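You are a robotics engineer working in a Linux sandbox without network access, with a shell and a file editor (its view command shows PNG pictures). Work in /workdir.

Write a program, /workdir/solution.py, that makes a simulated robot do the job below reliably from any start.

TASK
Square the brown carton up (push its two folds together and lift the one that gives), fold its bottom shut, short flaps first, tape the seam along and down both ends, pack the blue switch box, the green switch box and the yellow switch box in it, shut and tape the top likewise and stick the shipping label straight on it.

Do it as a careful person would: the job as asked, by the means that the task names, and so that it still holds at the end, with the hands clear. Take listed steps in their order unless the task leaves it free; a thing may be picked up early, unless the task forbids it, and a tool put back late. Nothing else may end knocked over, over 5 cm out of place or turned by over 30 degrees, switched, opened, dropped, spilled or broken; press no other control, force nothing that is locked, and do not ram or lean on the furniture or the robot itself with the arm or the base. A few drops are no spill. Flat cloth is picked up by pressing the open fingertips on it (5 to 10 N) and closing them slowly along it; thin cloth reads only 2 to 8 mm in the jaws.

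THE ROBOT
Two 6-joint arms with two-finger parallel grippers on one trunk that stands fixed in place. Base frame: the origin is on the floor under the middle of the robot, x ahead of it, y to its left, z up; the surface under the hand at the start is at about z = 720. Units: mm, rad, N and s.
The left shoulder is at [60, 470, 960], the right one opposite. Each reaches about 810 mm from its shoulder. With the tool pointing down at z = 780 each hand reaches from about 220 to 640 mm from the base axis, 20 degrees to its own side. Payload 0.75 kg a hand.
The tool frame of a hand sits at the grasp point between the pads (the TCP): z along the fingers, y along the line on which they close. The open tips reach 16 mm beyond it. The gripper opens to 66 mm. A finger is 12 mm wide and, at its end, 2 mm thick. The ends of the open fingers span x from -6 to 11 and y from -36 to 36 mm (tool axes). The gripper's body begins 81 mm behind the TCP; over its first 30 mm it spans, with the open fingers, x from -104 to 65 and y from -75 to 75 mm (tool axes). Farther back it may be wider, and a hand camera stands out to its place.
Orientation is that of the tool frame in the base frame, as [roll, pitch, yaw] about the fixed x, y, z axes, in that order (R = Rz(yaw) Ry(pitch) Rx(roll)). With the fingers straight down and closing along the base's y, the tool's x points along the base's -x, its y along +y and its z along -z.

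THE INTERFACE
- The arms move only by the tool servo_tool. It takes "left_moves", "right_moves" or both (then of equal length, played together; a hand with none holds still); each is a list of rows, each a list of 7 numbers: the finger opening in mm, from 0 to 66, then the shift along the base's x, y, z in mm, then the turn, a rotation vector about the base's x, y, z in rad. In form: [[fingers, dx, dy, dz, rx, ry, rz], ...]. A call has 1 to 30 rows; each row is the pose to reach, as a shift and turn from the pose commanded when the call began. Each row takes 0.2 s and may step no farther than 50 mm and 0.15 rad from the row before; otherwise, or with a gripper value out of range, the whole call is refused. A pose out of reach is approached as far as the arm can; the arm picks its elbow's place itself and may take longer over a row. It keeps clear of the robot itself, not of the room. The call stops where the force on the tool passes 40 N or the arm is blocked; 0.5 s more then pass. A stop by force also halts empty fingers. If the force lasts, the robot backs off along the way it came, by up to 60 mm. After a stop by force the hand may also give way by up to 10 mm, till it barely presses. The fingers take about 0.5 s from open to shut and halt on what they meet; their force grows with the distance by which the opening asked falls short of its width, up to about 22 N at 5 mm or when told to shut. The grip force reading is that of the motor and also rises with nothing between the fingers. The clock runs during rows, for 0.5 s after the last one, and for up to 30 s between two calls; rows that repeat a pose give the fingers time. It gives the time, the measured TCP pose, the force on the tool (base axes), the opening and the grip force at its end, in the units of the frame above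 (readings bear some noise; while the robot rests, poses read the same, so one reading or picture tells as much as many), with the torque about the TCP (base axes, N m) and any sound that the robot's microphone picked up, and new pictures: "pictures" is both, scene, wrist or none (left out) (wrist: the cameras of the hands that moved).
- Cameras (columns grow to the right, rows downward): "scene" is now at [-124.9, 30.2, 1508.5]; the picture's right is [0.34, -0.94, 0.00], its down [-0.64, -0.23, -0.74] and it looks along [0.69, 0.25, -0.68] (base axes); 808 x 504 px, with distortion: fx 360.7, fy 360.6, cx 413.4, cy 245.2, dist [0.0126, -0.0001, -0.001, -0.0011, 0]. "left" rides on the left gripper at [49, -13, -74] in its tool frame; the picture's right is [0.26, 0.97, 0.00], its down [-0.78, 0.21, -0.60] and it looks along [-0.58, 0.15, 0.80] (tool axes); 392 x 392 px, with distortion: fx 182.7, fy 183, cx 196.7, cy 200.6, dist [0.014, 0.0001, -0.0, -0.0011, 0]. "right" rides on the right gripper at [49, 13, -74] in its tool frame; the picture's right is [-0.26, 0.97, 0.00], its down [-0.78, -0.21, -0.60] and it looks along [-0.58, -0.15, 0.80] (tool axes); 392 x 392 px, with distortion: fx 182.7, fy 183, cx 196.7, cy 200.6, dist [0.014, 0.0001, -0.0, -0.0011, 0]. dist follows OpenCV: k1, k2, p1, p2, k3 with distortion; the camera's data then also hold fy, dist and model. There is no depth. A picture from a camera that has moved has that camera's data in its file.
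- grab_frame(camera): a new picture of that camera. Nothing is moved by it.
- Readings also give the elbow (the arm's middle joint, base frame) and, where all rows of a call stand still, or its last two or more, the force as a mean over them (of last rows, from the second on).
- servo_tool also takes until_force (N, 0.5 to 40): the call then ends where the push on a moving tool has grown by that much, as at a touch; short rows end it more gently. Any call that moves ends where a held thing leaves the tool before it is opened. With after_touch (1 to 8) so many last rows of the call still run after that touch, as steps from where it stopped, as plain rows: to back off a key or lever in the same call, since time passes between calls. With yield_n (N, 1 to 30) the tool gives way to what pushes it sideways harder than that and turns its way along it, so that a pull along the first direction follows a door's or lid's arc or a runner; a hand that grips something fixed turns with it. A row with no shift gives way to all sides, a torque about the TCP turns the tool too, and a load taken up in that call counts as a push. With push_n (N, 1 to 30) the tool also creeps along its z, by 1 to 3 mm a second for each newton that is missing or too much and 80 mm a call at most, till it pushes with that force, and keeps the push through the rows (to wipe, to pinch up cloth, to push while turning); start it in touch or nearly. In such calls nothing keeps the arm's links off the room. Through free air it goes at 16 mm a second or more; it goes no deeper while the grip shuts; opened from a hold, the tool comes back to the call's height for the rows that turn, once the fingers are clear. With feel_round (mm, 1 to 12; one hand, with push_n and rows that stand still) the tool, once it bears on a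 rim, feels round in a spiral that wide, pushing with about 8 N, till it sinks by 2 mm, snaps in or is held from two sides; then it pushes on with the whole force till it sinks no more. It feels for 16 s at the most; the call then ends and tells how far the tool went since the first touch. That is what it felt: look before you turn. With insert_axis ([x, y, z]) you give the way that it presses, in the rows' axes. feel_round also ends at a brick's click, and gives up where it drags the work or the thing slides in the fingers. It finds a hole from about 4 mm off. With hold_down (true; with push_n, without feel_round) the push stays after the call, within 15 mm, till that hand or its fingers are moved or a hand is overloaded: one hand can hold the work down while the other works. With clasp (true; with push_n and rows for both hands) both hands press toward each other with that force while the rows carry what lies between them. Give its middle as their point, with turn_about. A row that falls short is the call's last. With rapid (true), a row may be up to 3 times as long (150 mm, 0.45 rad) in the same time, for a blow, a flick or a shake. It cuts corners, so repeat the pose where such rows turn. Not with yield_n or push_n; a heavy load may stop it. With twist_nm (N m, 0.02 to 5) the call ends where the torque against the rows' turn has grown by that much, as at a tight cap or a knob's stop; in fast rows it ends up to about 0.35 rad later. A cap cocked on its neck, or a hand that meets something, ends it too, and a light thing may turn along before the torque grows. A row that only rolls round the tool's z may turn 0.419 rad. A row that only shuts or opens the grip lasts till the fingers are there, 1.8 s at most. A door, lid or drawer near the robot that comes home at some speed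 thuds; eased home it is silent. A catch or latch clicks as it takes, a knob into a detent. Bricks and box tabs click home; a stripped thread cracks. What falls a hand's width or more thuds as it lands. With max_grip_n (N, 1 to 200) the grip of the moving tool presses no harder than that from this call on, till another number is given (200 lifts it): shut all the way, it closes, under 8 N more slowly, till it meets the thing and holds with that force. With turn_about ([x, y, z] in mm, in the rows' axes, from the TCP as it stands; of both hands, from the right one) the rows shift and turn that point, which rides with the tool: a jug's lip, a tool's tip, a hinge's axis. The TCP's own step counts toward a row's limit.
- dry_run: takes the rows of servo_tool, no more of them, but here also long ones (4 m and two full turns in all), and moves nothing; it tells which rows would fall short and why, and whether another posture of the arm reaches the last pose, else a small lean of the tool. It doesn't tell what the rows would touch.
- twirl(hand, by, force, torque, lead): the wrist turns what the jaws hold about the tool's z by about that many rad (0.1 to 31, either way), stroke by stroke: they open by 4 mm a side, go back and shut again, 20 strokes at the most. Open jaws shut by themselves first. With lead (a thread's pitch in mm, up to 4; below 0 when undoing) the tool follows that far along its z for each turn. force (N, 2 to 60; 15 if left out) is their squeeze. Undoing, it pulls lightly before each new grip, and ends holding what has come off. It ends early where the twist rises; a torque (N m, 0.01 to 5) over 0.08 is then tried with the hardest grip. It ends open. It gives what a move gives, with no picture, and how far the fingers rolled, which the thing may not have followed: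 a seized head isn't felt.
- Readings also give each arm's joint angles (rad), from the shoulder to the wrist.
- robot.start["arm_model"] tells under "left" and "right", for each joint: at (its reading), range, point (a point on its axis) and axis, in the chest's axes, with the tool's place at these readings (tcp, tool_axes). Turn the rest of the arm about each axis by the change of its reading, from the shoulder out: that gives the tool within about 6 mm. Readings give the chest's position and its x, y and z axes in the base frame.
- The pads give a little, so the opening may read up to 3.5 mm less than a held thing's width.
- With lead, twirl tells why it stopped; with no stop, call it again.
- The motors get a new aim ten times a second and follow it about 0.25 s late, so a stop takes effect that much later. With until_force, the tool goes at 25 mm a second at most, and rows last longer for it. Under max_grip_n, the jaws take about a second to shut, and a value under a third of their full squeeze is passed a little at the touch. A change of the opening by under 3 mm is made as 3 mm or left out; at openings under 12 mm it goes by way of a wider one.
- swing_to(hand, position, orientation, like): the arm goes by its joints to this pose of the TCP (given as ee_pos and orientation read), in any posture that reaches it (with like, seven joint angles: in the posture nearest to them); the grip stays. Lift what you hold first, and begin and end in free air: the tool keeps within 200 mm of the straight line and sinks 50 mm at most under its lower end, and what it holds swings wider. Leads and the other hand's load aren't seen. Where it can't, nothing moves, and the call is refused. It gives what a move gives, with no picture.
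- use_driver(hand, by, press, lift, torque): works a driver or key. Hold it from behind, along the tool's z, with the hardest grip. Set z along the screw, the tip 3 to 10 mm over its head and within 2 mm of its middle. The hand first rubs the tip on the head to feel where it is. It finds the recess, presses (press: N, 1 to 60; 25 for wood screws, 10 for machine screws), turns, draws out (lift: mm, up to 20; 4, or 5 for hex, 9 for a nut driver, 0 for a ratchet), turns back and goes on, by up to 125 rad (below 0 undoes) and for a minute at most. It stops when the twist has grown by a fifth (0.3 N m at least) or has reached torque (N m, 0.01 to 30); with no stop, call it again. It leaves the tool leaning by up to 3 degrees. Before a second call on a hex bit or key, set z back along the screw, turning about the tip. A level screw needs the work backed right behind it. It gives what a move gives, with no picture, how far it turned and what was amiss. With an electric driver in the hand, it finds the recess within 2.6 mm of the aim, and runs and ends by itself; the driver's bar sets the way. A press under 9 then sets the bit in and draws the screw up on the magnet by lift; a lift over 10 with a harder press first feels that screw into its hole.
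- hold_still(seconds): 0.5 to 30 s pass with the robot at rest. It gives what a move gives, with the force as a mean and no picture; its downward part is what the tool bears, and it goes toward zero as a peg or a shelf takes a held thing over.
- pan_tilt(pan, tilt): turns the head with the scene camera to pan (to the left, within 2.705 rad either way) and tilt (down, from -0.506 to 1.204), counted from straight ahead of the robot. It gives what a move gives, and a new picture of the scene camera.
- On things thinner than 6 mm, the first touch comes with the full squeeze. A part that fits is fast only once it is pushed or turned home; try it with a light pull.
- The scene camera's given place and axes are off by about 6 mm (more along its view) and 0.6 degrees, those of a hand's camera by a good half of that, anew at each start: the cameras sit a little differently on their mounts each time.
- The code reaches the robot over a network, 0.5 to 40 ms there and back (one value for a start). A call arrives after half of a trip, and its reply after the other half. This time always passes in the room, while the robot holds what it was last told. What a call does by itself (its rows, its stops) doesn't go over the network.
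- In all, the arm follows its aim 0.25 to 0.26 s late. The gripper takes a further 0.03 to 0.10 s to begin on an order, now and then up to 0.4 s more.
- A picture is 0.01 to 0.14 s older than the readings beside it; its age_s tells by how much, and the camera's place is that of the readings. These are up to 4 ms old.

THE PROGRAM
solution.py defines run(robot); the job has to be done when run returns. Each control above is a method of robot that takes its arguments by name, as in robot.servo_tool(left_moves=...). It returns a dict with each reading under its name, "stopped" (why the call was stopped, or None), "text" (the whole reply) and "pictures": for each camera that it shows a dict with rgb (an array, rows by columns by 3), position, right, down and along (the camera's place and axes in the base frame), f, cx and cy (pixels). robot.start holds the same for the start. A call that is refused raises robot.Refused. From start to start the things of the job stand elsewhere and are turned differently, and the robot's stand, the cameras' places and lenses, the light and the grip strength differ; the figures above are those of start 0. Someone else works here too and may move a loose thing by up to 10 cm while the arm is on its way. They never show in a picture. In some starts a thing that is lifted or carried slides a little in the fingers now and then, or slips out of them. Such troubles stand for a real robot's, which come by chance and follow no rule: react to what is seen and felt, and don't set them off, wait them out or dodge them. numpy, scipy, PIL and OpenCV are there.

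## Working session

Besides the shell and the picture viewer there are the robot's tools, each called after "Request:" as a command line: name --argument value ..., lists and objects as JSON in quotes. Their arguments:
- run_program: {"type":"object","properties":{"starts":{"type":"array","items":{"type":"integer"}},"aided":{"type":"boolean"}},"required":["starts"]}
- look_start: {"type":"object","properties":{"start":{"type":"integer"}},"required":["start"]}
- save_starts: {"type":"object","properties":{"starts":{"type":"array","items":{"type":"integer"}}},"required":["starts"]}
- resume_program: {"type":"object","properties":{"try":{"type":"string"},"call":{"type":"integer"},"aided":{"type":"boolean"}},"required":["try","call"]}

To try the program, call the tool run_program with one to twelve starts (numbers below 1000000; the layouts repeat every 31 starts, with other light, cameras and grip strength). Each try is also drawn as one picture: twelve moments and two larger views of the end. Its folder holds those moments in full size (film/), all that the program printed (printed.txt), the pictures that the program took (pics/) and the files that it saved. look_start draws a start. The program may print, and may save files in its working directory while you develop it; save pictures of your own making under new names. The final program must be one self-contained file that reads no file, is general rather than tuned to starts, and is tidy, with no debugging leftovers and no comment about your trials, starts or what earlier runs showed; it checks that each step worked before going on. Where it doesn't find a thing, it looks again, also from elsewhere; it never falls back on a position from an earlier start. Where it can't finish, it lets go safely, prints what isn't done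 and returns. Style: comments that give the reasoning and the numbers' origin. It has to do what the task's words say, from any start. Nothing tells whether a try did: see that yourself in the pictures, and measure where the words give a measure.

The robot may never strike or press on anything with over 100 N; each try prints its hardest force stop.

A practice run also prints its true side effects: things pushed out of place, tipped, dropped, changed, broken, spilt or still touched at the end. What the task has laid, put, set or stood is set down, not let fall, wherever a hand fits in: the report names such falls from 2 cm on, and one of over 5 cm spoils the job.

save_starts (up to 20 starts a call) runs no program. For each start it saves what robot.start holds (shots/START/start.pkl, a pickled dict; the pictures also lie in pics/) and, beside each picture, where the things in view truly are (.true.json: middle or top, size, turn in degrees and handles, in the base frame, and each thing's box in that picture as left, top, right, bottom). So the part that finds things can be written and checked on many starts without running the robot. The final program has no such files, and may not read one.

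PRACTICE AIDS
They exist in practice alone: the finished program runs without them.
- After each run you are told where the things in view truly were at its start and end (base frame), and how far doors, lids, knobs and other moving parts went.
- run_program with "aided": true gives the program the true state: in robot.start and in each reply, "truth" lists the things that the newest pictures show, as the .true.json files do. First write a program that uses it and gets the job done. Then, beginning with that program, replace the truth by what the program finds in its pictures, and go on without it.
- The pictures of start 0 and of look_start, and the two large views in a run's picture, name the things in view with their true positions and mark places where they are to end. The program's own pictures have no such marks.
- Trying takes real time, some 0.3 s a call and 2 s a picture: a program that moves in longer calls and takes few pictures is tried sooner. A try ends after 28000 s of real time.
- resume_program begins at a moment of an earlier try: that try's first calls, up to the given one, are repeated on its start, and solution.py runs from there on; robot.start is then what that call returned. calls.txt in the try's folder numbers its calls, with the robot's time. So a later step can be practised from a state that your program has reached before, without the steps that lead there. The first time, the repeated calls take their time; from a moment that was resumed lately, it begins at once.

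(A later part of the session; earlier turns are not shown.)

Request:
run_program --starts '[224,225,226,227,228,229,230,231,232,233]'

```text
start 224: the program ran to its end; ended at 1147 s after 600 calls; force stops 0; side effects: none; picture: runs/122_start224/film.png
truly, at the start (base frame, mm): brown carton middle [463.0, -222.0, 722.0], turned -108.0 degrees; blue switch box middle [406.0, -22.0, 743.0], turned -1.0 degrees; brown carton inside top [420.0, -208.0, 803.0], turned -108.0 degrees; green switch box middle [320.0, 59.0, 743.0], turned -10.0 degrees; yellow switch box middle [376.0, 149.0, 743.0], turned -5.0 degrees; shipping label middle [563.0, 16.0, 795.0], turned -78.0 degrees; brown carton left bottom flap middle [389.0, -166.0, 728.0], turned to 0.0 degrees (shut 90.0, open 0.0); brown carton front bottom flap middle [376.0, -193.0, 722.0], turned to 0.0 degrees (shut 90.0, open 0.0); brown carton left wall middle [472.0, -194.0, 728.0], turned to 2.0 degrees (shut 90.0, open 0.0); brown carton back bottom flap middle [325.0, -345.0, 731.0], turned to 0.0 degrees (shut 90.0, open 0.0); brown carton back wall middle [412.0, -374.0, 731.0], turned to 178.0 degrees (shut 90.0, open 0.0); brown carton right bottom flap middle [320.0, -375.0, 725.0], turned to -0.0 degrees (shut 90.0, open 0.0); brown carton left top flap middle [555.0, -221.0, 728.0], turned to 0.0 degrees (shut 90.0, open 0.0); brown carton front top flap middle [549.0, -251.0, 722.0], turned to 0.0 degrees (shut 90.0, open 0.0); label feeder middle [589.0, 21.0, 757.0], turned -78.0 degrees; brown carton back top flap middle [499.0, -403.0, 731.0], turned to 0.0 degrees (shut 90.0, open 0.0)
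truly, at the end (base frame, mm): brown carton middle [482.0, -171.0, 772.0], turned -69.0 degrees; blue switch box middle [673.0, -357.0, 743.0], turned 65.0 degrees; green switch box middle [320.0, 59.0, 743.0], turned -10.0 degrees; yellow switch box middle [376.0, 149.0, 743.0], turned -5.0 degrees; shipping label middle [563.0, 16.0, 795.0], turned -78.0 degrees; brown carton right top flap middle [445.0, -303.0, 860.0], turned to -0.0 degrees (shut 90.0, open 0.0); brown carton back top flap middle [328.0, -226.0, 864.0], turned to 1.0 degrees (shut 90.0, open 0.0); red tape gun middle [538.0, -581.0, 749.0], turned -3.0 degrees; brown carton right wall middle [445.0, -303.0, 772.0], turned to 91.5 degrees (shut 90.0, open 0.0)
truly, parts that move: brown carton left bottom flap turns from 90 (shut) to 0 (open) degrees: 0 at the start, 0 to 104.9 on the way, 89.8 at the end; brown carton front bottom flap turns from 90 (shut) to 0 (open) degrees: 0 at the start, -0.8 to 90.3 on the way, 90.1 at the end; brown carton left wall turns from 90 (shut) to 0 (open) degrees: 2 at the start, 2 to 135 on the way, 91.5 at the end; brown carton back bottom flap turns from 90 (shut) to 0 (open) degrees: 0 at the start, -23.5 to 90.3 on the way, 90.1 at the end; brown carton back wall turns from 90 (shut) to 0 (open) degrees: 178 at the start, 45 to 178 on the way, 88.5 at the end; brown carton right bottom flap turns from 90 (shut) to 0 (open) degrees: -0 at the start, -0 to 104 on the way, 89.8 at the end; brown carton left top flap turns from 90 (shut) to 0 (open) degrees: 0 at the start, 0 to 0 on the way, 0 at the end; brown carton front top flap turns from 90 (shut) to 0 (open) degrees: 0 at the start, -17.1 to 2.9 on the way, -2.6 at the end
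Stopped, because it did not work.  Not done: packing the boxes, folding the top shut, taping the top, sticking the label on.

start 225: the program ran to its end; ended at 1050 s after 548 calls; force stops 0; side effects: none; picture: runs/122_start225/film.png
truly, at the start (base frame, mm): brown carton middle [378.0, -150.0, 722.0], turned -90.0 degrees; blue switch box middle [373.0, 15.0, 743.0], turned 2.0 degrees; brown carton inside top [333.0, -150.0, 803.0], turned -90.0 degrees; green switch box middle [379.0, 101.0, 743.0], turned -1.0 degrees; yellow switch box middle [380.0, 194.0, 743.0], turned -8.0 degrees; shipping label middle [533.0, 100.0, 795.0], turned -90.0 degrees; brown carton left wall middle [378.0, -120.0, 728.0], turned to 2.0 degrees (shut 90.0, open 0.0); brown carton left top flap middle [465.0, -120.0, 728.0], turned to 0.0 degrees (shut 90.0, open 0.0); brown carton front top flap middle [469.0, -150.0, 722.0], turned to 0.0 degrees (shut 90.0, open 0.0); brown carton left bottom flap middle [291.0, -120.0, 728.0], turned to 0.0 degrees (shut 90.0, open 0.0); brown carton front bottom flap middle [287.0, -150.0, 722.0], turned to 0.0 degrees (shut 90.0, open 0.0); brown carton back wall middle [378.0, -310.0, 731.0], turned to 178.0 degrees (shut 90.0, open 0.0); brown carton back top flap middle [469.0, -310.0, 731.0], turned to 0.0 degrees (shut 90.0, open 0.0); label feeder middle [559.0, 100.0, 757.0], turned -90.0 degrees; brown carton back bottom flap middle [287.0, -310.0, 731.0], turned to 0.0 degrees (shut 90.0, open 0.0); red tape gun middle [412.0, -538.0, 749.0], turned 6.0 degrees
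truly, at the end (base frame, mm): brown carton middle [497.0, -175.0, 772.0], turned -67.0 degrees; shipping label middle [384.0, -224.0, 825.0], turned -158.0 degrees; red tape gun middle [418.0, -537.0, 749.0], turned 9.0 degrees; brown carton right top flap middle [450.0, -270.0, 819.0], turned to 90.0 degrees (shut 90.0, open 0.0); brown carton right wall middle [465.0, -308.0, 772.0], turned to 91.5 degrees (shut 90.0, open 0.0); brown carton back top flap middle [382.0, -220.0, 823.0], turned to 90.3 degrees (shut 90.0, open 0.0); brown carton back wall middle [345.0, -236.0, 772.0], turned to 88.5 degrees (shut 90.0, open 0.0)
truly, parts that move: brown carton left wall turns from 90 (shut) to 0 (open) degrees: 2 at the start, 2 to 135 on the way, 91.5 at the end; brown carton left top flap turns from 90 (shut) to 0 (open) degrees: 0 at the start, 0 to 103.8 on the way, 90 at the end; brown carton front top flap turns from 90 (shut) to 0 (open) degrees: 0 at the start, -13.4 to 90.3 on the way, 90.2 at the end; brown carton left bottom flap turns from 90 (shut) to 0 (open) degrees: 0 at the start, 0 to 104.6 on the way, 89.7 at the end; brown carton front bottom flap turns from 90 (shut) to 0 (open) degrees: 0 at the start, -1.9 to 90.3 on the way, 90 at the end; brown carton back wall turns from 90 (shut) to 0 (open) degrees: 178 at the start, 45 to 178 on the way, 88.5 at the end; brown carton back top flap turns from 90 (shut) to 0 (open) degrees: 0 at the start, -2.1 to 90.3 on the way, 90.3 at the end; brown carton back bottom flap turns from 90 (shut) to 0 (open) degrees: 0 at the start, -22.3 to 90.3 on the way, 90 at the end

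start 226: the program ran to its end; ended at 1070 s after 557 calls; force stops 0; side effects: none; picture: runs/122_start226/film.png
truly, at the start (base frame, mm): brown carton middle [378.0, -150.0, 722.0], turned -90.0 degrees; blue switch box middle [373.0, 15.0, 743.0], turned 2.0 degrees; brown carton inside top [333.0, -150.0, 803.0], turned -90.0 degrees; green switch box middle [379.0, 101.0, 743.0], turned -1.0 degrees; yellow switch box middle [373.0, 187.0, 743.0], turned 1.0 degrees; shipping label middle [533.0, 100.0, 795.0], turned -90.0 degrees; brown carton left wall middle [378.0, -120.0, 728.0], turned to 2.0 degrees (shut 90.0, open 0.0); brown carton back wall middle [378.0, -310.0, 731.0], turned to 178.0 degrees (shut 90.0, open 0.0); brown carton left bottom flap middle [291.0, -120.0, 728.0], turned to 0.0 degrees (shut 90.0, open 0.0); brown carton front bottom flap middle [287.0, -150.0, 722.0], turned to 0.0 degrees (shut 90.0, open 0.0); brown carton back bottom flap middle [287.0, -310.0, 731.0], turned to 0.0 degrees (shut 90.0, open 0.0); brown carton left top flap middle [465.0, -120.0, 728.0], turned to 0.0 degrees (shut 90.0, open 0.0); brown carton front top flap middle [469.0, -150.0, 722.0], turned to 0.0 degrees (shut 90.0, open 0.0); brown carton back top flap middle [469.0, -310.0, 731.0], turned to 0.0 degrees (shut 90.0, open 0.0); label feeder middle [559.0, 100.0, 757.0], turned -90.0 degrees; red tape gun middle [412.0, -538.0, 749.0], turned 6.0 degrees
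truly, at the end (base frame, mm): brown carton middle [480.0, -168.0, 772.0], turned -67.0 degrees; shipping label middle [370.0, -217.0, 825.0], turned -157.0 degrees; red tape gun middle [420.0, -536.0, 749.0], turned 12.0 degrees; brown carton right top flap middle [434.0, -263.0, 819.0], turned to 90.0 degrees (shut 90.0, open 0.0); brown carton right wall middle [449.0, -301.0, 772.0], turned to 91.2 degrees (shut 90.0, open 0.0); brown carton back top flap middle [366.0, -213.0, 823.0], turned to 90.3 degrees (shut 90.0, open 0.0)
truly, parts that move: brown carton left wall turns from 90 (shut) to 0 (open) degrees: 2 at the start, 2 to 135 on the way, 91.2 at the end; brown carton back wall turns from 90 (shut) to 0 (open) degrees: 178 at the start, 45 to 178 on the way, 88.8 at the end; brown carton left bottom flap turns from 90 (shut) to 0 (open) degrees: 0 at the start, 0 to 103.6 on the way, 89.7 at the end; brown carton front bottom flap turns from 90 (shut) to 0 (open) degrees: 0 at the start, -2.1 to 90.3 on the way, 90 at the end; brown carton back bottom flap turns from 90 (shut) to 0 (open) degrees: 0 at the start, -19.1 to 90.3 on the way, 90 at the end; brown carton left top flap turns from 90 (shut) to 0 (open) degrees: 0 at the start, 0 to 101.9 on the way, 90 at the end; brown carton front top flap turns from 90 (shut) to 0 (open) degrees: 0 at the start, -11.7 to 90.3 on the way, 90.2 at the end; brown carton back top flap turns from 90 (shut) to 0 (open) degrees: 0 at the start, -2.1 to 90.3 on the way, 90.3 at the end

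start 227: the program ran to its end; ended at 684 s after 276 calls; force stops 0; side effects: ship gun is still touched; picture: runs/122_start227/film.png
truly, at the start (base frame, mm): brown carton middle [466.0, -136.0, 722.0], turned -93.0 degrees; blue switch box middle [438.0, 64.0, 743.0], turned -3.0 degrees; brown carton inside top [422.0, -133.0, 803.0], turned -93.0 degrees; green switch box middle [454.0, 155.0, 743.0], turned -8.0 degrees; yellow switch box middle [438.0, 232.0, 743.0], turned -1.0 degrees; shipping label middle [610.0, 188.0, 795.0], turned -112.0 degrees; brown carton left bottom flap middle [381.0, -101.0, 728.0], turned to 0.0 degrees (shut 90.0, open 0.0); brown carton front bottom flap middle [375.0, -131.0, 722.0], turned to 0.0 degrees (shut 90.0, open 0.0); brown carton left wall middle [468.0, -106.0, 728.0], turned to 2.0 degrees (shut 90.0, open 0.0); brown carton back bottom flap middle [366.0, -290.0, 731.0], turned to 0.0 degrees (shut 90.0, open 0.0); brown carton back wall middle [458.0, -296.0, 731.0], turned to 178.0 degrees (shut 90.0, open 0.0); brown carton left top flap middle [555.0, -111.0, 728.0], turned to 0.0 degrees (shut 90.0, open 0.0); brown carton front top flap middle [558.0, -141.0, 722.0], turned to 0.0 degrees (shut 90.0, open 0.0); brown carton back top flap middle [549.0, -301.0, 731.0], turned to 0.0 degrees (shut 90.0, open 0.0); label feeder middle [634.0, 178.0, 757.0], turned -112.0 degrees
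truly, at the end (base frame, mm): brown carton middle [345.0, -239.0, 851.0], turned -68.0 degrees; blue switch box middle [319.0, 106.0, 743.0], turned 66.0 degrees; brown carton inside top [421.0, -208.0, 896.0], turned -68.0 degrees; green switch box middle [454.0, 155.0, 743.0], turned -8.0 degrees; yellow switch box middle [438.0, 232.0, 743.0], turned -1.0 degrees; shipping label middle [610.0, 188.0, 795.0], turned -112.0 degrees; brown carton right wall middle [463.0, -309.0, 851.0], turned to 91.1 degrees (shut 90.0, open 0.0); red tape gun middle [212.0, -389.0, 733.0], turned 0.0 degrees; brown carton front bottom flap middle [383.0, -223.0, 902.0], turned to 90.2 degrees (shut 90.0, open 0.0); brown carton right top flap middle [463.0, -309.0, 764.0], turned to -0.0 degrees (shut 90.0, open 0.0); brown carton back bottom flap middle [458.0, -189.0, 902.0], turned to 90.3 degrees (shut 90.0, open 0.0)
truly, parts that move: brown carton left bottom flap turns from 90 (shut) to 0 (open) degrees: 0 at the start, 0 to 106.1 on the way, 90 at the end; brown carton front bottom flap turns from 90 (shut) to 0 (open) degrees: 0 at the start, -2.2 to 90.3 on the way, 90.2 at the end; brown carton left wall turns from 90 (shut) to 0 (open) degrees: 2 at the start, 2 to 135 on the way, 91.1 at the end; brown carton back bottom flap turns from 90 (shut) to 0 (open) degrees: 0 at the start, -23.9 to 90.3 on the way, 90.3 at the end; brown carton back wall turns from 90 (shut) to 0 (open) degrees: 178 at the start, 45 to 178 on the way, 88.9 at the end; brown carton left top flap turns from 90 (shut) to 0 (open) degrees: 0 at the start, 0 to 0 on the way, 0 at the end; brown carton front top flap turns from 90 (shut) to 0 (open) degrees: 0 at the start, -0.4 to 3.1 on the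 way, 1 at the end; brown carton back top flap turns from 90 (shut) to 0 (open) degrees: 0 at the start, 0 to 4.2 on the way, 1.5 at the end
Stopped, because the fallen gun is not to be found.  Not done: taping the bottom, turning the carton over, packing the boxes, folding the top shut, taping the top, sticking the label on.

start 228: the program ran to its end; ended at 1036 s after 534 calls; force stops 0; side effects: none; picture: runs/122_start228/film.png
truly, at the start (base frame, mm): blue switch box middle [439.0, 13.0, 743.0], turned 10.0 degrees; brown carton inside top [444.0, -153.0, 803.0], turned -119.0 degrees; green switch box middle [345.0, 145.0, 743.0], turned -9.0 degrees; yellow switch box middle [458.0, 154.0, 743.0], turned -88.0 degrees; shipping label middle [582.0, 130.0, 795.0], turned -108.0 degrees; brown carton back bottom flap middle [326.0, -270.0, 731.0], turned to 0.0 degrees (shut 90.0, open 0.0); brown carton front bottom flap middle [403.0, -130.0, 722.0], turned to 0.0 degrees (shut 90.0, open 0.0); brown carton left bottom flap middle [421.0, -106.0, 728.0], turned to 0.0 degrees (shut 90.0, open 0.0); brown carton right bottom flap middle [314.0, -298.0, 725.0], turned to -0.0 degrees (shut 90.0, open 0.0); brown carton back wall middle [406.0, -314.0, 731.0], turned to 178.0 degrees (shut 90.0, open 0.0); brown carton left wall middle [498.0, -148.0, 728.0], turned to 2.0 degrees (shut 90.0, open 0.0); label feeder middle [607.0, 122.0, 757.0], turned -108.0 degrees; brown carton left top flap middle [574.0, -191.0, 728.0], turned to 0.0 degrees (shut 90.0, open 0.0); brown carton back top flap middle [485.0, -359.0, 731.0], turned to 0.1 degrees (shut 90.0, open 0.0); brown carton front top flap middle [563.0, -219.0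, 722.0], turned to 0.0 degrees (shut 90.0, open 0.0)
truly, at the end (base frame, mm): brown carton middle [479.0, -165.0, 772.0], turned -68.0 degrees; shipping label middle [367.0, -211.0, 825.0], turned -157.0 degrees; brown carton right top flap middle [430.0, -260.0, 819.0], turned to 90.0 degrees (shut 90.0, open 0.0); brown carton right wall middle [445.0, -298.0, 772.0], turned to 91.1 degrees (shut 90.0, open 0.0); brown carton back top flap middle [364.0, -208.0, 823.0], turned to 90.3 degrees (shut 90.0, open 0.0)
truly, parts that move: brown carton back bottom flap turns from 90 (shut) to 0 (open) degrees: 0 at the start, -21.7 to 90.3 on the way, 90 at the end; brown carton front bottom flap turns from 90 (shut) to 0 (open) degrees: 0 at the start, -0.7 to 90.3 on the way, 90 at the end; brown carton left bottom flap turns from 90 (shut) to 0 (open) degrees: 0 at the start, 0 to 103.2 on the way, 89.7 at the end; brown carton right bottom flap turns from 90 (shut) to 0 (open) degrees: -0 at the start, -0 to 102.6 on the way, 89.7 at the end; brown carton back wall turns from 90 (shut) to 0 (open) degrees: 178 at the start, 45 to 178 on the way, 88.9 at the end; brown carton left wall turns from 90 (shut) to 0 (open) degrees: 2 at the start, 2 to 135 on the way, 91.1 at the end; brown carton left top flap turns from 90 (shut) to 0 (open) degrees: 0 at the start, 0 to 101.7 on the way, 90 at the end; brown carton back top flap turns from 90 (shut) to 0 (open) degrees: 0.1 at the start, -0.9 to 90.3 on the way, 90.3 at the end

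start 229: the program ran to its end; ended at 1158 s after 619 calls; force stops 0; side effects: none; picture: runs/122_start229/film.png
truly, at the start (base frame, mm): brown carton middle [409.0, -220.0, 722.0], turned 7.0 degrees; blue switch box middle [366.0, -22.0, 743.0], turned 16.0 degrees; brown carton inside top [414.0, -264.0, 803.0], turned 7.0 degrees; green switch box middle [403.0, 72.0, 743.0], turned 4.0 degrees; yellow switch box middle [325.0, 186.0, 743.0], turned -175.0 degrees; shipping label middle [553.0, 87.0, 795.0], turned -88.0 degrees; brown carton left wall middle [379.0, -224.0, 728.0], turned to 2.0 degrees (shut 90.0, open 0.0); brown carton left top flap middle [368.0, -137.0, 728.0], turned to 0.0 degrees (shut 90.0, open 0.0); brown carton left bottom flap middle [390.0, -310.0, 728.0], turned to 0.0 degrees (shut 90.0, open 0.0); brown carton front top flap middle [398.0, -129.0, 722.0], turned to 0.0 degrees (shut 90.0, open 0.0); brown carton front bottom flap middle [420.0, -311.0, 722.0], turned to 0.0 degrees (shut 90.0, open 0.0); label feeder middle [579.0, 88.0, 757.0], turned -88.0 degrees; brown carton back wall middle [568.0, -201.0, 731.0], turned to 178.0 degrees (shut 90.0, open 0.0); brown carton back top flap middle [557.0, -110.0, 731.0], turned to 0.0 degrees (shut 90.0, open 0.0); brown carton back bottom flap middle [579.0, -291.0, 731.0], turned to 0.0 degrees (shut 90.0, open 0.0); red tape gun middle [427.0, -507.0, 749.0], turned 0.0 degrees
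truly, at the end (base frame, mm): brown carton middle [481.0, -162.0, 772.0], turned -69.0 degrees; shipping label middle [440.0, -178.0, 825.0], turned -159.0 degrees; red tape gun middle [441.0, -509.0, 749.0], turned 1.0 degrees; brown carton right top flap middle [430.0, -255.0, 819.0], turned to 89.8 degrees (shut 90.0, open 0.0); brown carton right wall middle [443.0, -293.0, 772.0], turned to 91.4 degrees (shut 90.0, open 0.0)
truly, parts that move: brown carton left wall turns from 90 (shut) to 0 (open) degrees: 2 at the start, 2 to 135 on the way, 91.4 at the end; brown carton left top flap turns from 90 (shut) to 0 (open) degrees: 0 at the start, 0 to 101.5 on the way, 89.8 at the end; brown carton left bottom flap turns from 90 (shut) to 0 (open) degrees: 0 at the start, 0 to 101.9 on the way, 89.7 at the end; brown carton front top flap turns from 90 (shut) to 0 (open) degrees: 0 at the start, -20 to 90.3 on the way, 90.1 at the end; brown carton front bottom flap turns from 90 (shut) to 0 (open) degrees: 0 at the start, -1.5 to 90.3 on the way, 90 at the end; brown carton back wall turns from 90 (shut) to 0 (open) degrees: 178 at the start, 45 to 178 on the way, 88.6 at the end; brown carton back top flap turns from 90 (shut) to 0 (open) degrees: 0 at the start, -1.7 to 90.3 on the way, 90 at the end; brown carton back bottom flap turns from 90 (shut) to 0 (open) degrees: 0 at the start, -22.6 to 90.3 on the way, 90 at the end

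start 230: the program ran to its end; ended at 1144 s after 596 calls; force stops 0; side effects: none; picture: runs/122_start230/film.png
truly, at the start (base frame, mm): brown carton middle [428.0, -150.0, 722.0], turned -90.0 degrees; blue switch box middle [480.0, 36.0, 743.0], turned 113.0 degrees; brown carton inside top [383.0, -150.0, 803.0], turned -90.0 degrees; green switch box middle [356.0, 96.0, 743.0], turned 177.0 degrees; yellow switch box middle [423.0, 187.0, 743.0], turned 1.0 degrees; shipping label middle [583.0, 100.0, 795.0], turned -90.0 degrees; brown carton left bottom flap middle [341.0, -120.0, 728.0], turned to 0.0 degrees (shut 90.0, open 0.0); brown carton front bottom flap middle [337.0, -150.0, 722.0], turned to 0.0 degrees (shut 90.0, open 0.0); brown carton left wall middle [428.0, -120.0, 728.0], turned to 2.0 degrees (shut 90.0, open 0.0); brown carton back bottom flap middle [337.0, -310.0, 731.0], turned to 0.0 degrees (shut 90.0, open 0.0); brown carton back wall middle [428.0, -310.0, 731.0], turned to 178.0 degrees (shut 90.0, open 0.0); label feeder middle [609.0, 100.0, 757.0], turned -90.0 degrees; brown carton left top flap middle [515.0, -120.0, 728.0], turned to 0.0 degrees (shut 90.0, open 0.0); brown carton front top flap middle [519.0, -150.0, 722.0], turned to 0.0 degrees (shut 90.0, open 0.0); brown carton back top flap middle [519.0, -310.0, 731.0], turned to 0.0 degrees (shut 90.0, open 0.0)
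truly, at the end (base frame, mm): brown carton middle [490.0, -166.0, 772.0], turned -66.0 degrees; shipping label middle [382.0, -216.0, 825.0], turned -157.0 degrees; red tape gun middle [467.0, -538.0, 749.0], turned 9.0 degrees; brown carton right top flap middle [444.0, -262.0, 819.0], turned to 90.0 degrees (shut 90.0, open 0.0); brown carton right wall middle [460.0, -300.0, 772.0], turned to 91.3 degrees (shut 90.0, open 0.0); brown carton back top flap middle [376.0, -212.0, 823.0], turned to 90.3 degrees (shut 90.0, open 0.0)
truly, parts that move: brown carton left bottom flap turns from 90 (shut) to 0 (open) degrees: 0 at the start, 0 to 104.8 on the way, 89.7 at the end; brown carton front bottom flap turns from 90 (shut) to 0 (open) degrees: 0 at the start, -1.5 to 90.3 on the way, 90 at the end; brown carton left wall turns from 90 (shut) to 0 (open) degrees: 2 at the start, 2 to 135 on the way, 91.3 at the end; brown carton back bottom flap turns from 90 (shut) to 0 (open) degrees: 0 at the start, -24 to 90.3 on the way, 90 at the end; brown carton back wall turns from 90 (shut) to 0 (open) degrees: 178 at the start, 45 to 178 on the way, 88.7 at the end; brown carton left top flap turns from 90 (shut) to 0 (open) degrees: 0 at the start, 0 to 104 on the way, 90 at the end; brown carton front top flap turns from 90 (shut) to 0 (open) degrees: 0 at the start, -24.9 to 90.3 on the way, 90.2 at the end; brown carton back top flap turns from 90 (shut) to 0 (open) degrees: 0 at the start, -1 to 90.3 on the way, 90.3 at the end

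start 231: the program ran to its end; ended at 1282 s after 693 calls; force stops 0; side effects: none; picture: runs/122_start231/film.png
truly, at the start (base frame, mm): brown carton middle [348.0, -133.0, 722.0], turned -99.0 degrees; blue switch box middle [314.0, 74.0, 743.0], turned -4.0 degrees; brown carton inside top [304.0, -126.0, 803.0], turned -99.0 degrees; green switch box middle [379.0, 151.0, 743.0], turned -1.0 degrees; yellow switch box middle [394.0, 234.0, 743.0], turned -165.0 degrees; shipping label middle [534.0, 88.0, 795.0], turned -92.0 degrees; brown carton left wall middle [353.0, -104.0, 728.0], turned to 2.0 degrees (shut 90.0, open 0.0); brown carton left bottom flap middle [267.0, -90.0, 728.0], turned to 0.0 degrees (shut 90.0, open 0.0); label feeder middle [560.0, 87.0, 757.0], turned -92.0 degrees; brown carton front bottom flap middle [258.0, -119.0, 722.0], turned to 0.0 degrees (shut 90.0, open 0.0); brown carton left top flap middle [439.0, -117.0, 728.0], turned to 0.0 degrees (shut 90.0, open 0.0); brown carton back wall middle [324.0, -291.0, 731.0], turned to 178.0 degrees (shut 90.0, open 0.0); brown carton front top flap middle [439.0, -147.0, 722.0], turned to 0.0 degrees (shut 90.0, open 0.0); brown carton back bottom flap middle [234.0, -277.0, 731.0], turned to 0.0 degrees (shut 90.0, open 0.0); brown carton back top flap middle [414.0, -305.0, 731.0], turned to 0.0 degrees (shut 90.0, open 0.0)
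truly, at the end (base frame, mm): shipping label middle [396.0, -222.0, 825.0], turned -157.0 degrees; red tape gun middle [501.0, -516.0, 749.0], turned 22.0 degrees; brown carton right top flap middle [460.0, -269.0, 819.0], turned to 90.0 degrees (shut 90.0, open 0.0); brown carton right wall middle [475.0, -307.0, 772.0], turned to 91.4 degrees (shut 90.0, open 0.0); brown carton back top flap middle [392.0, -219.0, 823.0], turned to 90.3 degrees (shut 90.0, open 0.0)
truly, parts that move: brown carton left wall turns from 90 (shut) to 0 (open) degrees: 2 at the start, 2 to 135 on the way, 91.4 at the end; brown carton left bottom flap turns from 90 (shut) to 0 (open) degrees: 0 at the start, 0 to 102.6 on the way, 89.7 at the end; brown carton front bottom flap turns from 90 (shut) to 0 (open) degrees: 0 at the start, -1.3 to 90.3 on the way, 90 at the end; brown carton left top flap turns from 90 (shut) to 0 (open) degrees: 0 at the start, 0 to 103.8 on the way, 90 at the end; brown carton back wall turns from 90 (shut) to 0 (open) degrees: 178 at the start, 45 to 178 on the way, 88.6 at the end; brown carton front top flap turns from 90 (shut) to 0 (open) degrees: 0 at the start, -20.6 to 90.3 on the way, 90.2 at the end; brown carton back bottom flap turns from 90 (shut) to 0 (open) degrees: 0 at the start, -24.2 to 90.3 on the way, 90 at the end; brown carton back top flap turns from 90 (shut) to 0 (open) degrees: 0 at the start, -0.7 to 90.3 on the way, 90.3 at the end

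start 232: the program ran to its end; ended at 1017 s after 545 calls; force stops 0; side effects: none; picture: runs/122_start232/film.png
truly, at the start (base frame, mm): brown carton middle [378.0, -100.0, 722.0], turned -90.0 degrees; blue switch box middle [373.0, 65.0, 743.0], turned 2.0 degrees; brown carton inside top [333.0, -100.0, 803.0], turned -90.0 degrees; green switch box middle [379.0, 151.0, 743.0], turned -1.0 degrees; yellow switch box middle [373.0, 237.0, 743.0], turned 1.0 degrees; shipping label middle [533.0, 150.0, 795.0], turned -90.0 degrees; brown carton left wall middle [378.0, -70.0, 728.0], turned to 2.0 degrees (shut 90.0, open 0.0); brown carton left bottom flap middle [291.0, -70.0, 728.0], turned to 0.0 degrees (shut 90.0, open 0.0); brown carton front bottom flap middle [287.0, -100.0, 722.0], turned to 0.0 degrees (shut 90.0, open 0.0); label feeder middle [559.0, 150.0, 757.0], turned -90.0 degrees; brown carton left top flap middle [465.0, -70.0, 728.0], turned to 0.0 degrees (shut 90.0, open 0.0); brown carton front top flap middle [469.0, -100.0, 722.0], turned to 0.0 degrees (shut 90.0, open 0.0); brown carton back wall middle [378.0, -260.0, 731.0], turned to 178.0 degrees (shut 90.0, open 0.0); brown carton back bottom flap middle [287.0, -260.0, 731.0], turned to 0.0 degrees (shut 90.0, open 0.0); brown carton back top flap middle [469.0, -260.0, 731.0], turned to 0.0 degrees (shut 90.0, open 0.0)
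truly, at the end (base frame, mm): brown carton middle [503.0, -178.0, 772.0], turned -69.0 degrees; shipping label middle [466.0, -193.0, 825.0], turned -158.0 degrees; red tape gun middle [413.0, -489.0, 749.0], turned 8.0 degrees; brown carton right top flap middle [453.0, -273.0, 819.0], turned to 90.0 degrees (shut 90.0, open 0.0); brown carton right wall middle [467.0, -311.0, 772.0], turned to 91.1 degrees (shut 90.0, open 0.0); brown carton back top flap middle [387.0, -220.0, 823.0], turned to 90.1 degrees (shut 90.0, open 0.0)
truly, parts that move: brown carton left wall turns from 90 (shut) to 0 (open) degrees: 2 at the start, 2 to 135 on the way, 91.1 at the end; brown carton left bottom flap turns from 90 (shut) to 0 (open) degrees: 0 at the start, 0 to 103.2 on the way, 89.7 at the end; brown carton front bottom flap turns from 90 (shut) to 0 (open) degrees: 0 at the start, -2.6 to 90.3 on the way, 90 at the end; brown carton left top flap turns from 90 (shut) to 0 (open) degrees: 0 at the start, 0 to 102.7 on the way, 90 at the end; brown carton front top flap turns from 90 (shut) to 0 (open) degrees: 0 at the start, -24.1 to 90.3 on the way, 90.2 at the end; brown carton back wall turns from 90 (shut) to 0 (open) degrees: 178 at the start, 45 to 178 on the way, 88.9 at the end; brown carton back bottom flap turns from 90 (shut) to 0 (open) degrees: 0 at the start, -23.7 to 90.3 on the way, 90 at the end; brown carton back top flap turns from 90 (shut) to 0 (open) degrees: 0 at the start, -2.5 to 90.3 on the way, 90.1 at the end

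start 233: the program ran to its end; ended at 1015 s after 536 calls; force stops 0; side effects: none; picture: runs/122_start233/film.png
truly, at the start (base frame, mm): brown carton middle [481.0, -187.0, 722.0], turned -79.0 degrees; blue switch box middle [486.0, 12.0, 743.0], turned 1.0 degrees; brown carton inside top [437.0, -196.0, 803.0], turned -79.0 degrees; green switch box middle [350.0, 60.0, 743.0], turned -18.0 degrees; yellow switch box middle [526.0, 195.0, 743.0], turned -178.0 degrees; shipping label middle [622.0, 81.0, 795.0], turned -119.0 degrees; brown carton left bottom flap middle [390.0, -175.0, 728.0], turned to 0.0 degrees (shut 90.0, open 0.0); brown carton front bottom flap middle [392.0, -205.0, 722.0], turned to 0.0 degrees (shut 90.0, open 0.0); brown carton left wall middle [475.0, -158.0, 728.0], turned to 2.0 degrees (shut 90.0, open 0.0); brown carton back bottom flap middle [423.0, -362.0, 731.0], turned to 0.0 degrees (shut 90.0, open 0.0); brown carton left top flap middle [561.0, -141.0, 728.0], turned to 0.0 degrees (shut 90.0, open 0.0); label feeder middle [645.0, 69.0, 757.0], turned -119.0 degrees; brown carton back wall middle [512.0, -344.0, 731.0], turned to 178.0 degrees (shut 90.0, open 0.0); brown carton front top flap middle [571.0, -170.0, 722.0], turned to 0.0 degrees (shut 90.0, open 0.0)
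truly, at the end (base frame, mm): brown carton middle [490.0, -163.0, 772.0], turned -66.0 degrees; shipping label middle [382.0, -212.0, 825.0], turned -157.0 degrees; brown carton right top flap middle [444.0, -259.0, 819.0], turned to 90.0 degrees (shut 90.0, open 0.0); red tape gun middle [547.0, -568.0, 749.0], turned 35.0 degrees; brown carton right wall middle [460.0, -297.0, 772.0], turned to 91.2 degrees (shut 90.0, open 0.0); brown carton back top flap middle [376.0, -209.0, 823.0], turned to 90.3 degrees (shut 90.0, open 0.0)
truly, parts that move: brown carton left bottom flap turns from 90 (shut) to 0 (open) degrees: 0 at the start, 0 to 104 on the way, 89.7 at the end; brown carton front bottom flap turns from 90 (shut) to 0 (open) degrees: 0 at the start, -0.8 to 90.3 on the way, 90 at the end; brown carton left wall turns from 90 (shut) to 0 (open) degrees: 2 at the start, 2 to 135 on the way, 91.2 at the end; brown carton back bottom flap turns from 90 (shut) to 0 (open) degrees: 0 at the start, -21.8 to 90.3 on the way, 90 at the end; brown carton left top flap turns from 90 (shut) to 0 (open) degrees: 0 at the start, 0 to 105.3 on the way, 90 at the end; brown carton back wall turns from 90 (shut) to 0 (open) degrees: 178 at the start, 45 to 178 on the way, 88.8 at the end; brown carton front top flap turns from 90 (shut) to 0 (open) degrees: 0 at the start, -13.4 to 90.3 on the way, 90.2 at the end; brown carton back top flap turns from 90 (shut) to 0 (open) degrees: 0 at the start, -1.3 to 90.3 on the way, 90.3 at the end
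```

View /workdir/runs/122_start224/film.png

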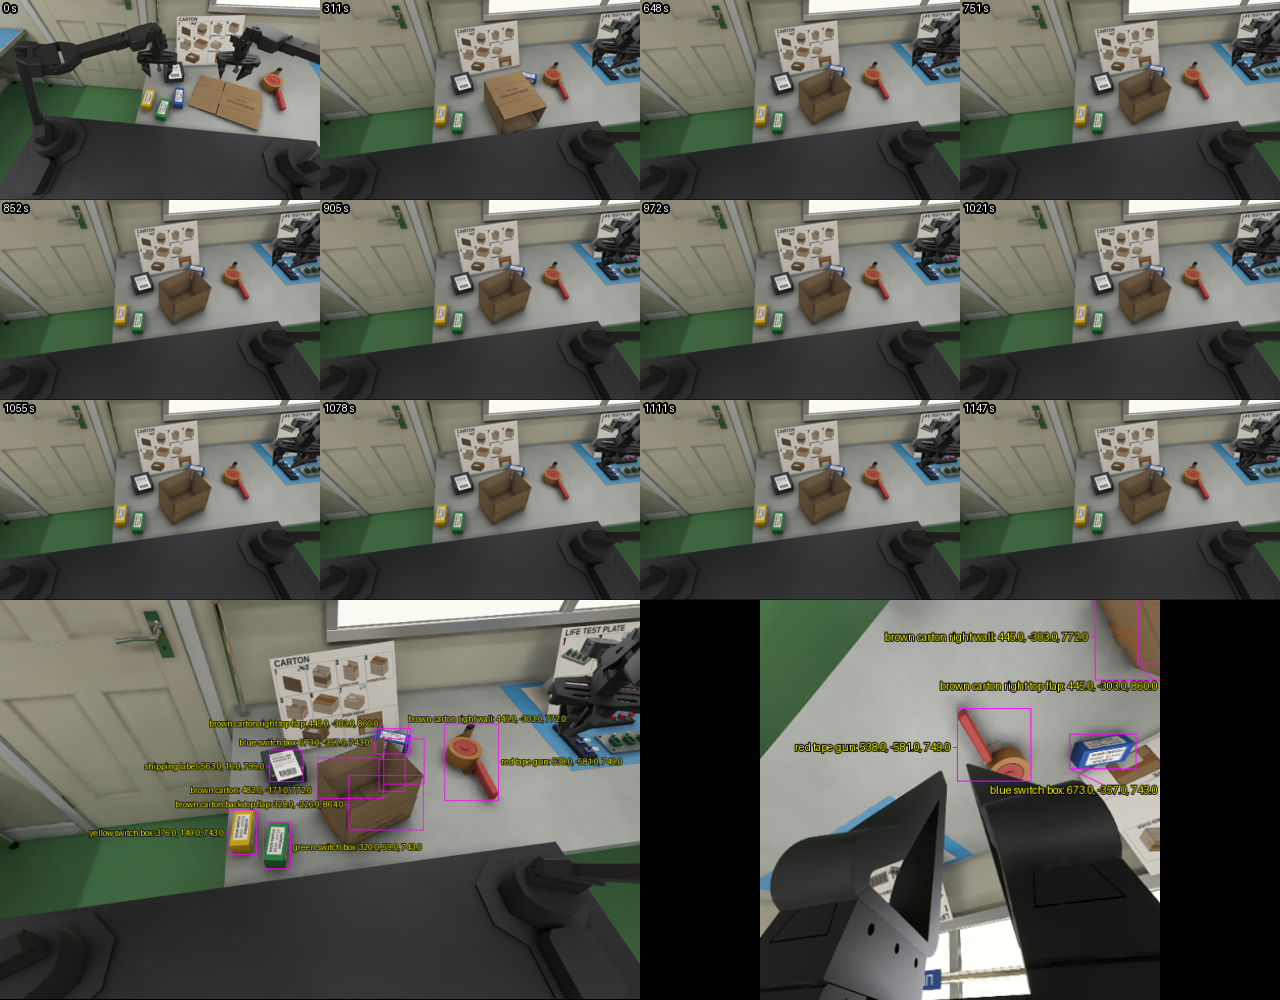

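View /workdir/runs/122_start227/film.png

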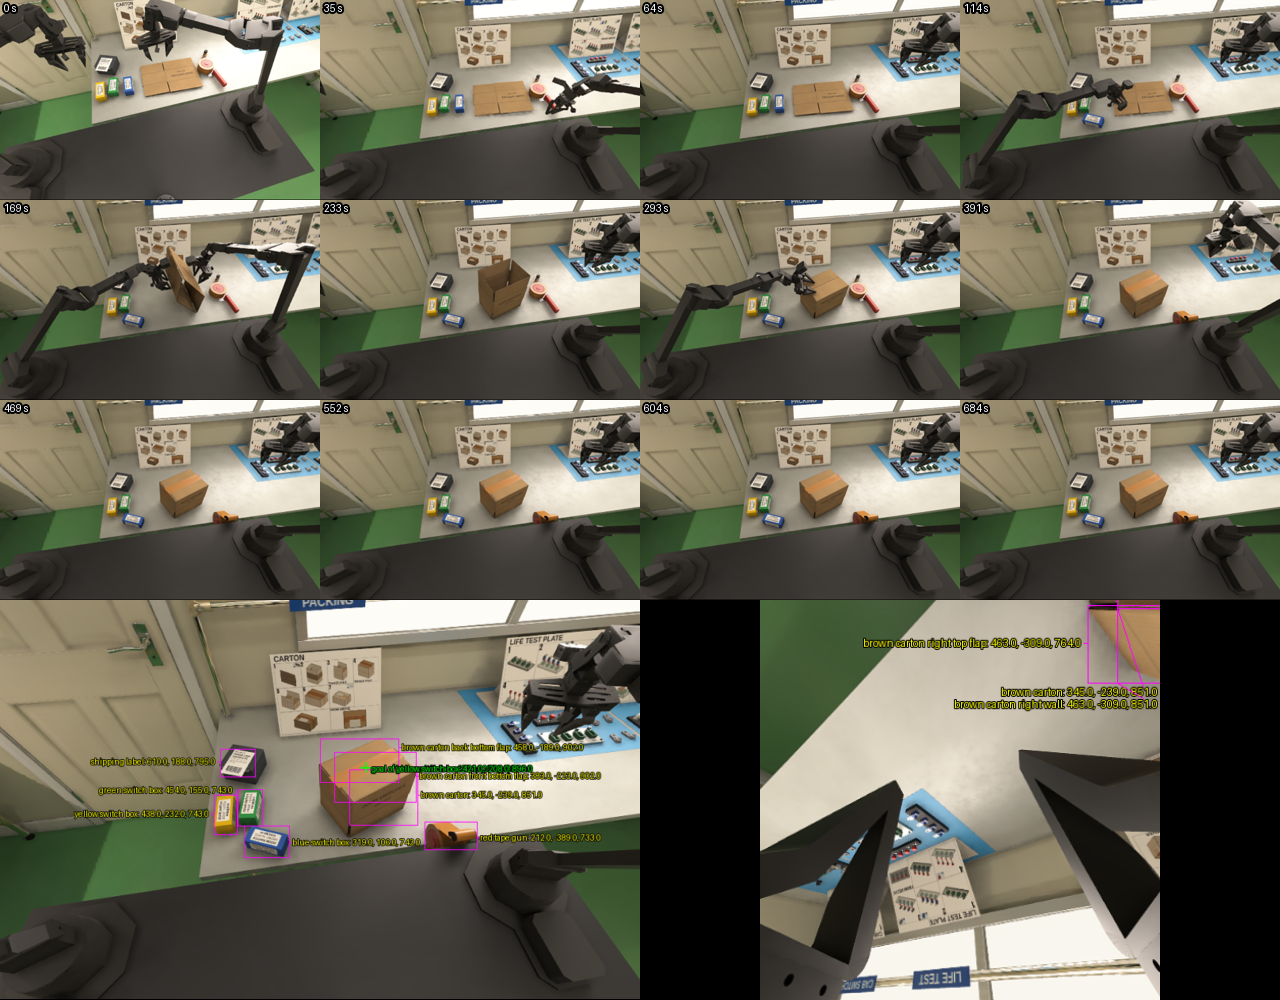

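```bash
cd /workdir; sed -n '330,375p' runs/122_start224/calls.txt | cut -c1-170; ls runs/122_start224/pics | grep png | tail -40 | tr '\n' ' '; echo; sed -n '195,260p' runs/122_start227/calls.txt | cut -c1-150;  ls runs/122_start227/pics | grep png | tail -40 | tr '\n' ' '
```

```text
330 667.3 s grab_frame
331 670.6 s grab_frame
332 674.4 s servo_tool
333 676.5 s servo_tool
334 676.6 s grab_frame
335 677.6 s servo_tool
336 678.3 s servo_tool
337 678.4 s grab_frame
338 682.6 s servo_tool
339 682.6 s grab_frame
340 685.6 s grab_frame
341 690.4 s servo_tool
342 691.5 s servo_tool
343 692.9 s servo_tool
344 694.0 s servo_tool
345 696.4 s servo_tool
346 697.1 s servo_tool
347 698.7 s servo_tool
348 702.0 s servo_tool
349 702.0 s grab_frame
350 705.3 s grab_frame
351 709.0 s servo_tool
352 711.0 s servo_tool
353 711.0 s grab_frame
354 712.0 s servo_tool
355 712.8 s servo_tool
356 712.8 s grab_frame
357 717.1 s servo_tool
358 717.2 s grab_frame
359 720.5 s grab_frame
360 725.0 s servo_tool
361 726.1 s servo_tool
362 727.5 s servo_tool
363 728.6 s servo_tool
364 731.0 s servo_tool
365 731.8 s servo_tool
366 733.4 s servo_tool
367 736.6 s servo_tool
368 736.6 s grab_frame
369 739.5 s grab_frame
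370 743.2 s servo_tool
371 744.8 s servo_tool
372 744.8 s grab_frame
373 745.8 s servo_tool
374 746.5 s servo_tool
375 746.6 s grab_frame
504_right.png 507_right.png 509_scene.png 510_scene.png 519_scene.png 520_scene.png 523_right.png 526_right.png 528_scene.png 529_scene.png 538_scene.png 539_scene.png 542_right.png 545_right.png 547_scene.png 548_scene.png 557_scene.png 558_scene.png 561_right.png 564_right.png 566_scene.png 567_scene.png 576_scene.png 577_scene.png 580_right.png 583_right.png 585_scene.png 586_scene.png 595_scene.png 596_scene.png 599_right.png 602_right.png 604_scene.png 605_scene.png 614_scene.png 615_scene.png 618_right.png 621_right.png 623_scene.png 624_scene.png 
195 373.5 s servo_tool
196 374.4 s servo_tool
197 374.4 s grab_frame
198 384.7 s servo_tool
199 390.6 s servo_tool
200 391.6 s servo_tool
201 392.4 s servo_tool
202 393.1 s servo_tool
203 394.0 s servo_tool
204 394.8 s swing_to
205 399.6 s servo_tool
206 399.6 s grab_frame
207 407.4 s servo_tool
208 408.7 s servo_tool
209 408.7 s grab_frame
210 416.7 s servo_tool
211 419.1 s servo_tool
212 419.1 s grab_frame
213 428.3 s servo_tool
214 429.8 s servo_tool
215 429.8 s grab_frame
216 438.6 s servo_tool
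217 438.6 s grab_frame
218 447.5 s servo_tool
219 447.5 s grab_frame
220 456.4 s servo_tool
221 458.9 s servo_tool
222 458.9 s grab_frame
223 469.4 s servo_tool
224 470.9 s servo_tool
225 470.9 s grab_frame
226 481.8 s servo_tool
227 481.8 s grab_frame
228 492.0 s servo_tool
229 492.0 s grab_frame
230 500.2 s servo_tool
231 502.6 s servo_tool
232 502.6 s grab_frame
233 512.0 s servo_tool
234 513.6 s servo_tool
235 513.6 s grab_frame
236 522.4 s servo_tool
237 522.4 s grab_frame
238 531.0 s servo_tool
239 531.0 s grab_frame
240 539.6 s servo_tool
241 542.0 s servo_tool
242 542.0 s grab_frame
243 551.9 s servo_tool
244 553.4 s servo_tool
245 553.4 s grab_frame
246 562.4 s servo_tool
247 562.4 s grab_frame
248 570.8 s servo_tool
249 570.8 s grab_frame
250 580.5 s servo_tool
251 583.0 s servo_tool
252 583.0 s grab_frame
253 593.3 s servo_tool
254 594.9 s servo_tool
255 594.9 s grab_frame
256 604.3 s servo_tool
257 604.3 s grab_frame
258 613.6 s servo_tool
259 613.6 s grab_frame
260 623.5 s servo_tool
189_right.png 190_scene.png 193_right.png 195_right.png 197_right.png 199_right.png 205_right.png 213_right.png 215_right.png 217_right.png 219_right.png 225_right.png 235_scene.png 238_right.png 241_right.png 245_right.png 247_scene.png 249_right.png 252_right.png 256_right.png 258_scene.png 260_right.png 263_right.png 267_right.png 269_scene.png 271_right.png 274_right.png 278_right.png 280_scene.png 282_right.png 285_right.png 289_right.png 291_scene.png 293_right.png 296_right.png 300_right.png 302_scene.png 304_right.png 307_right.png 310_right.png 
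```

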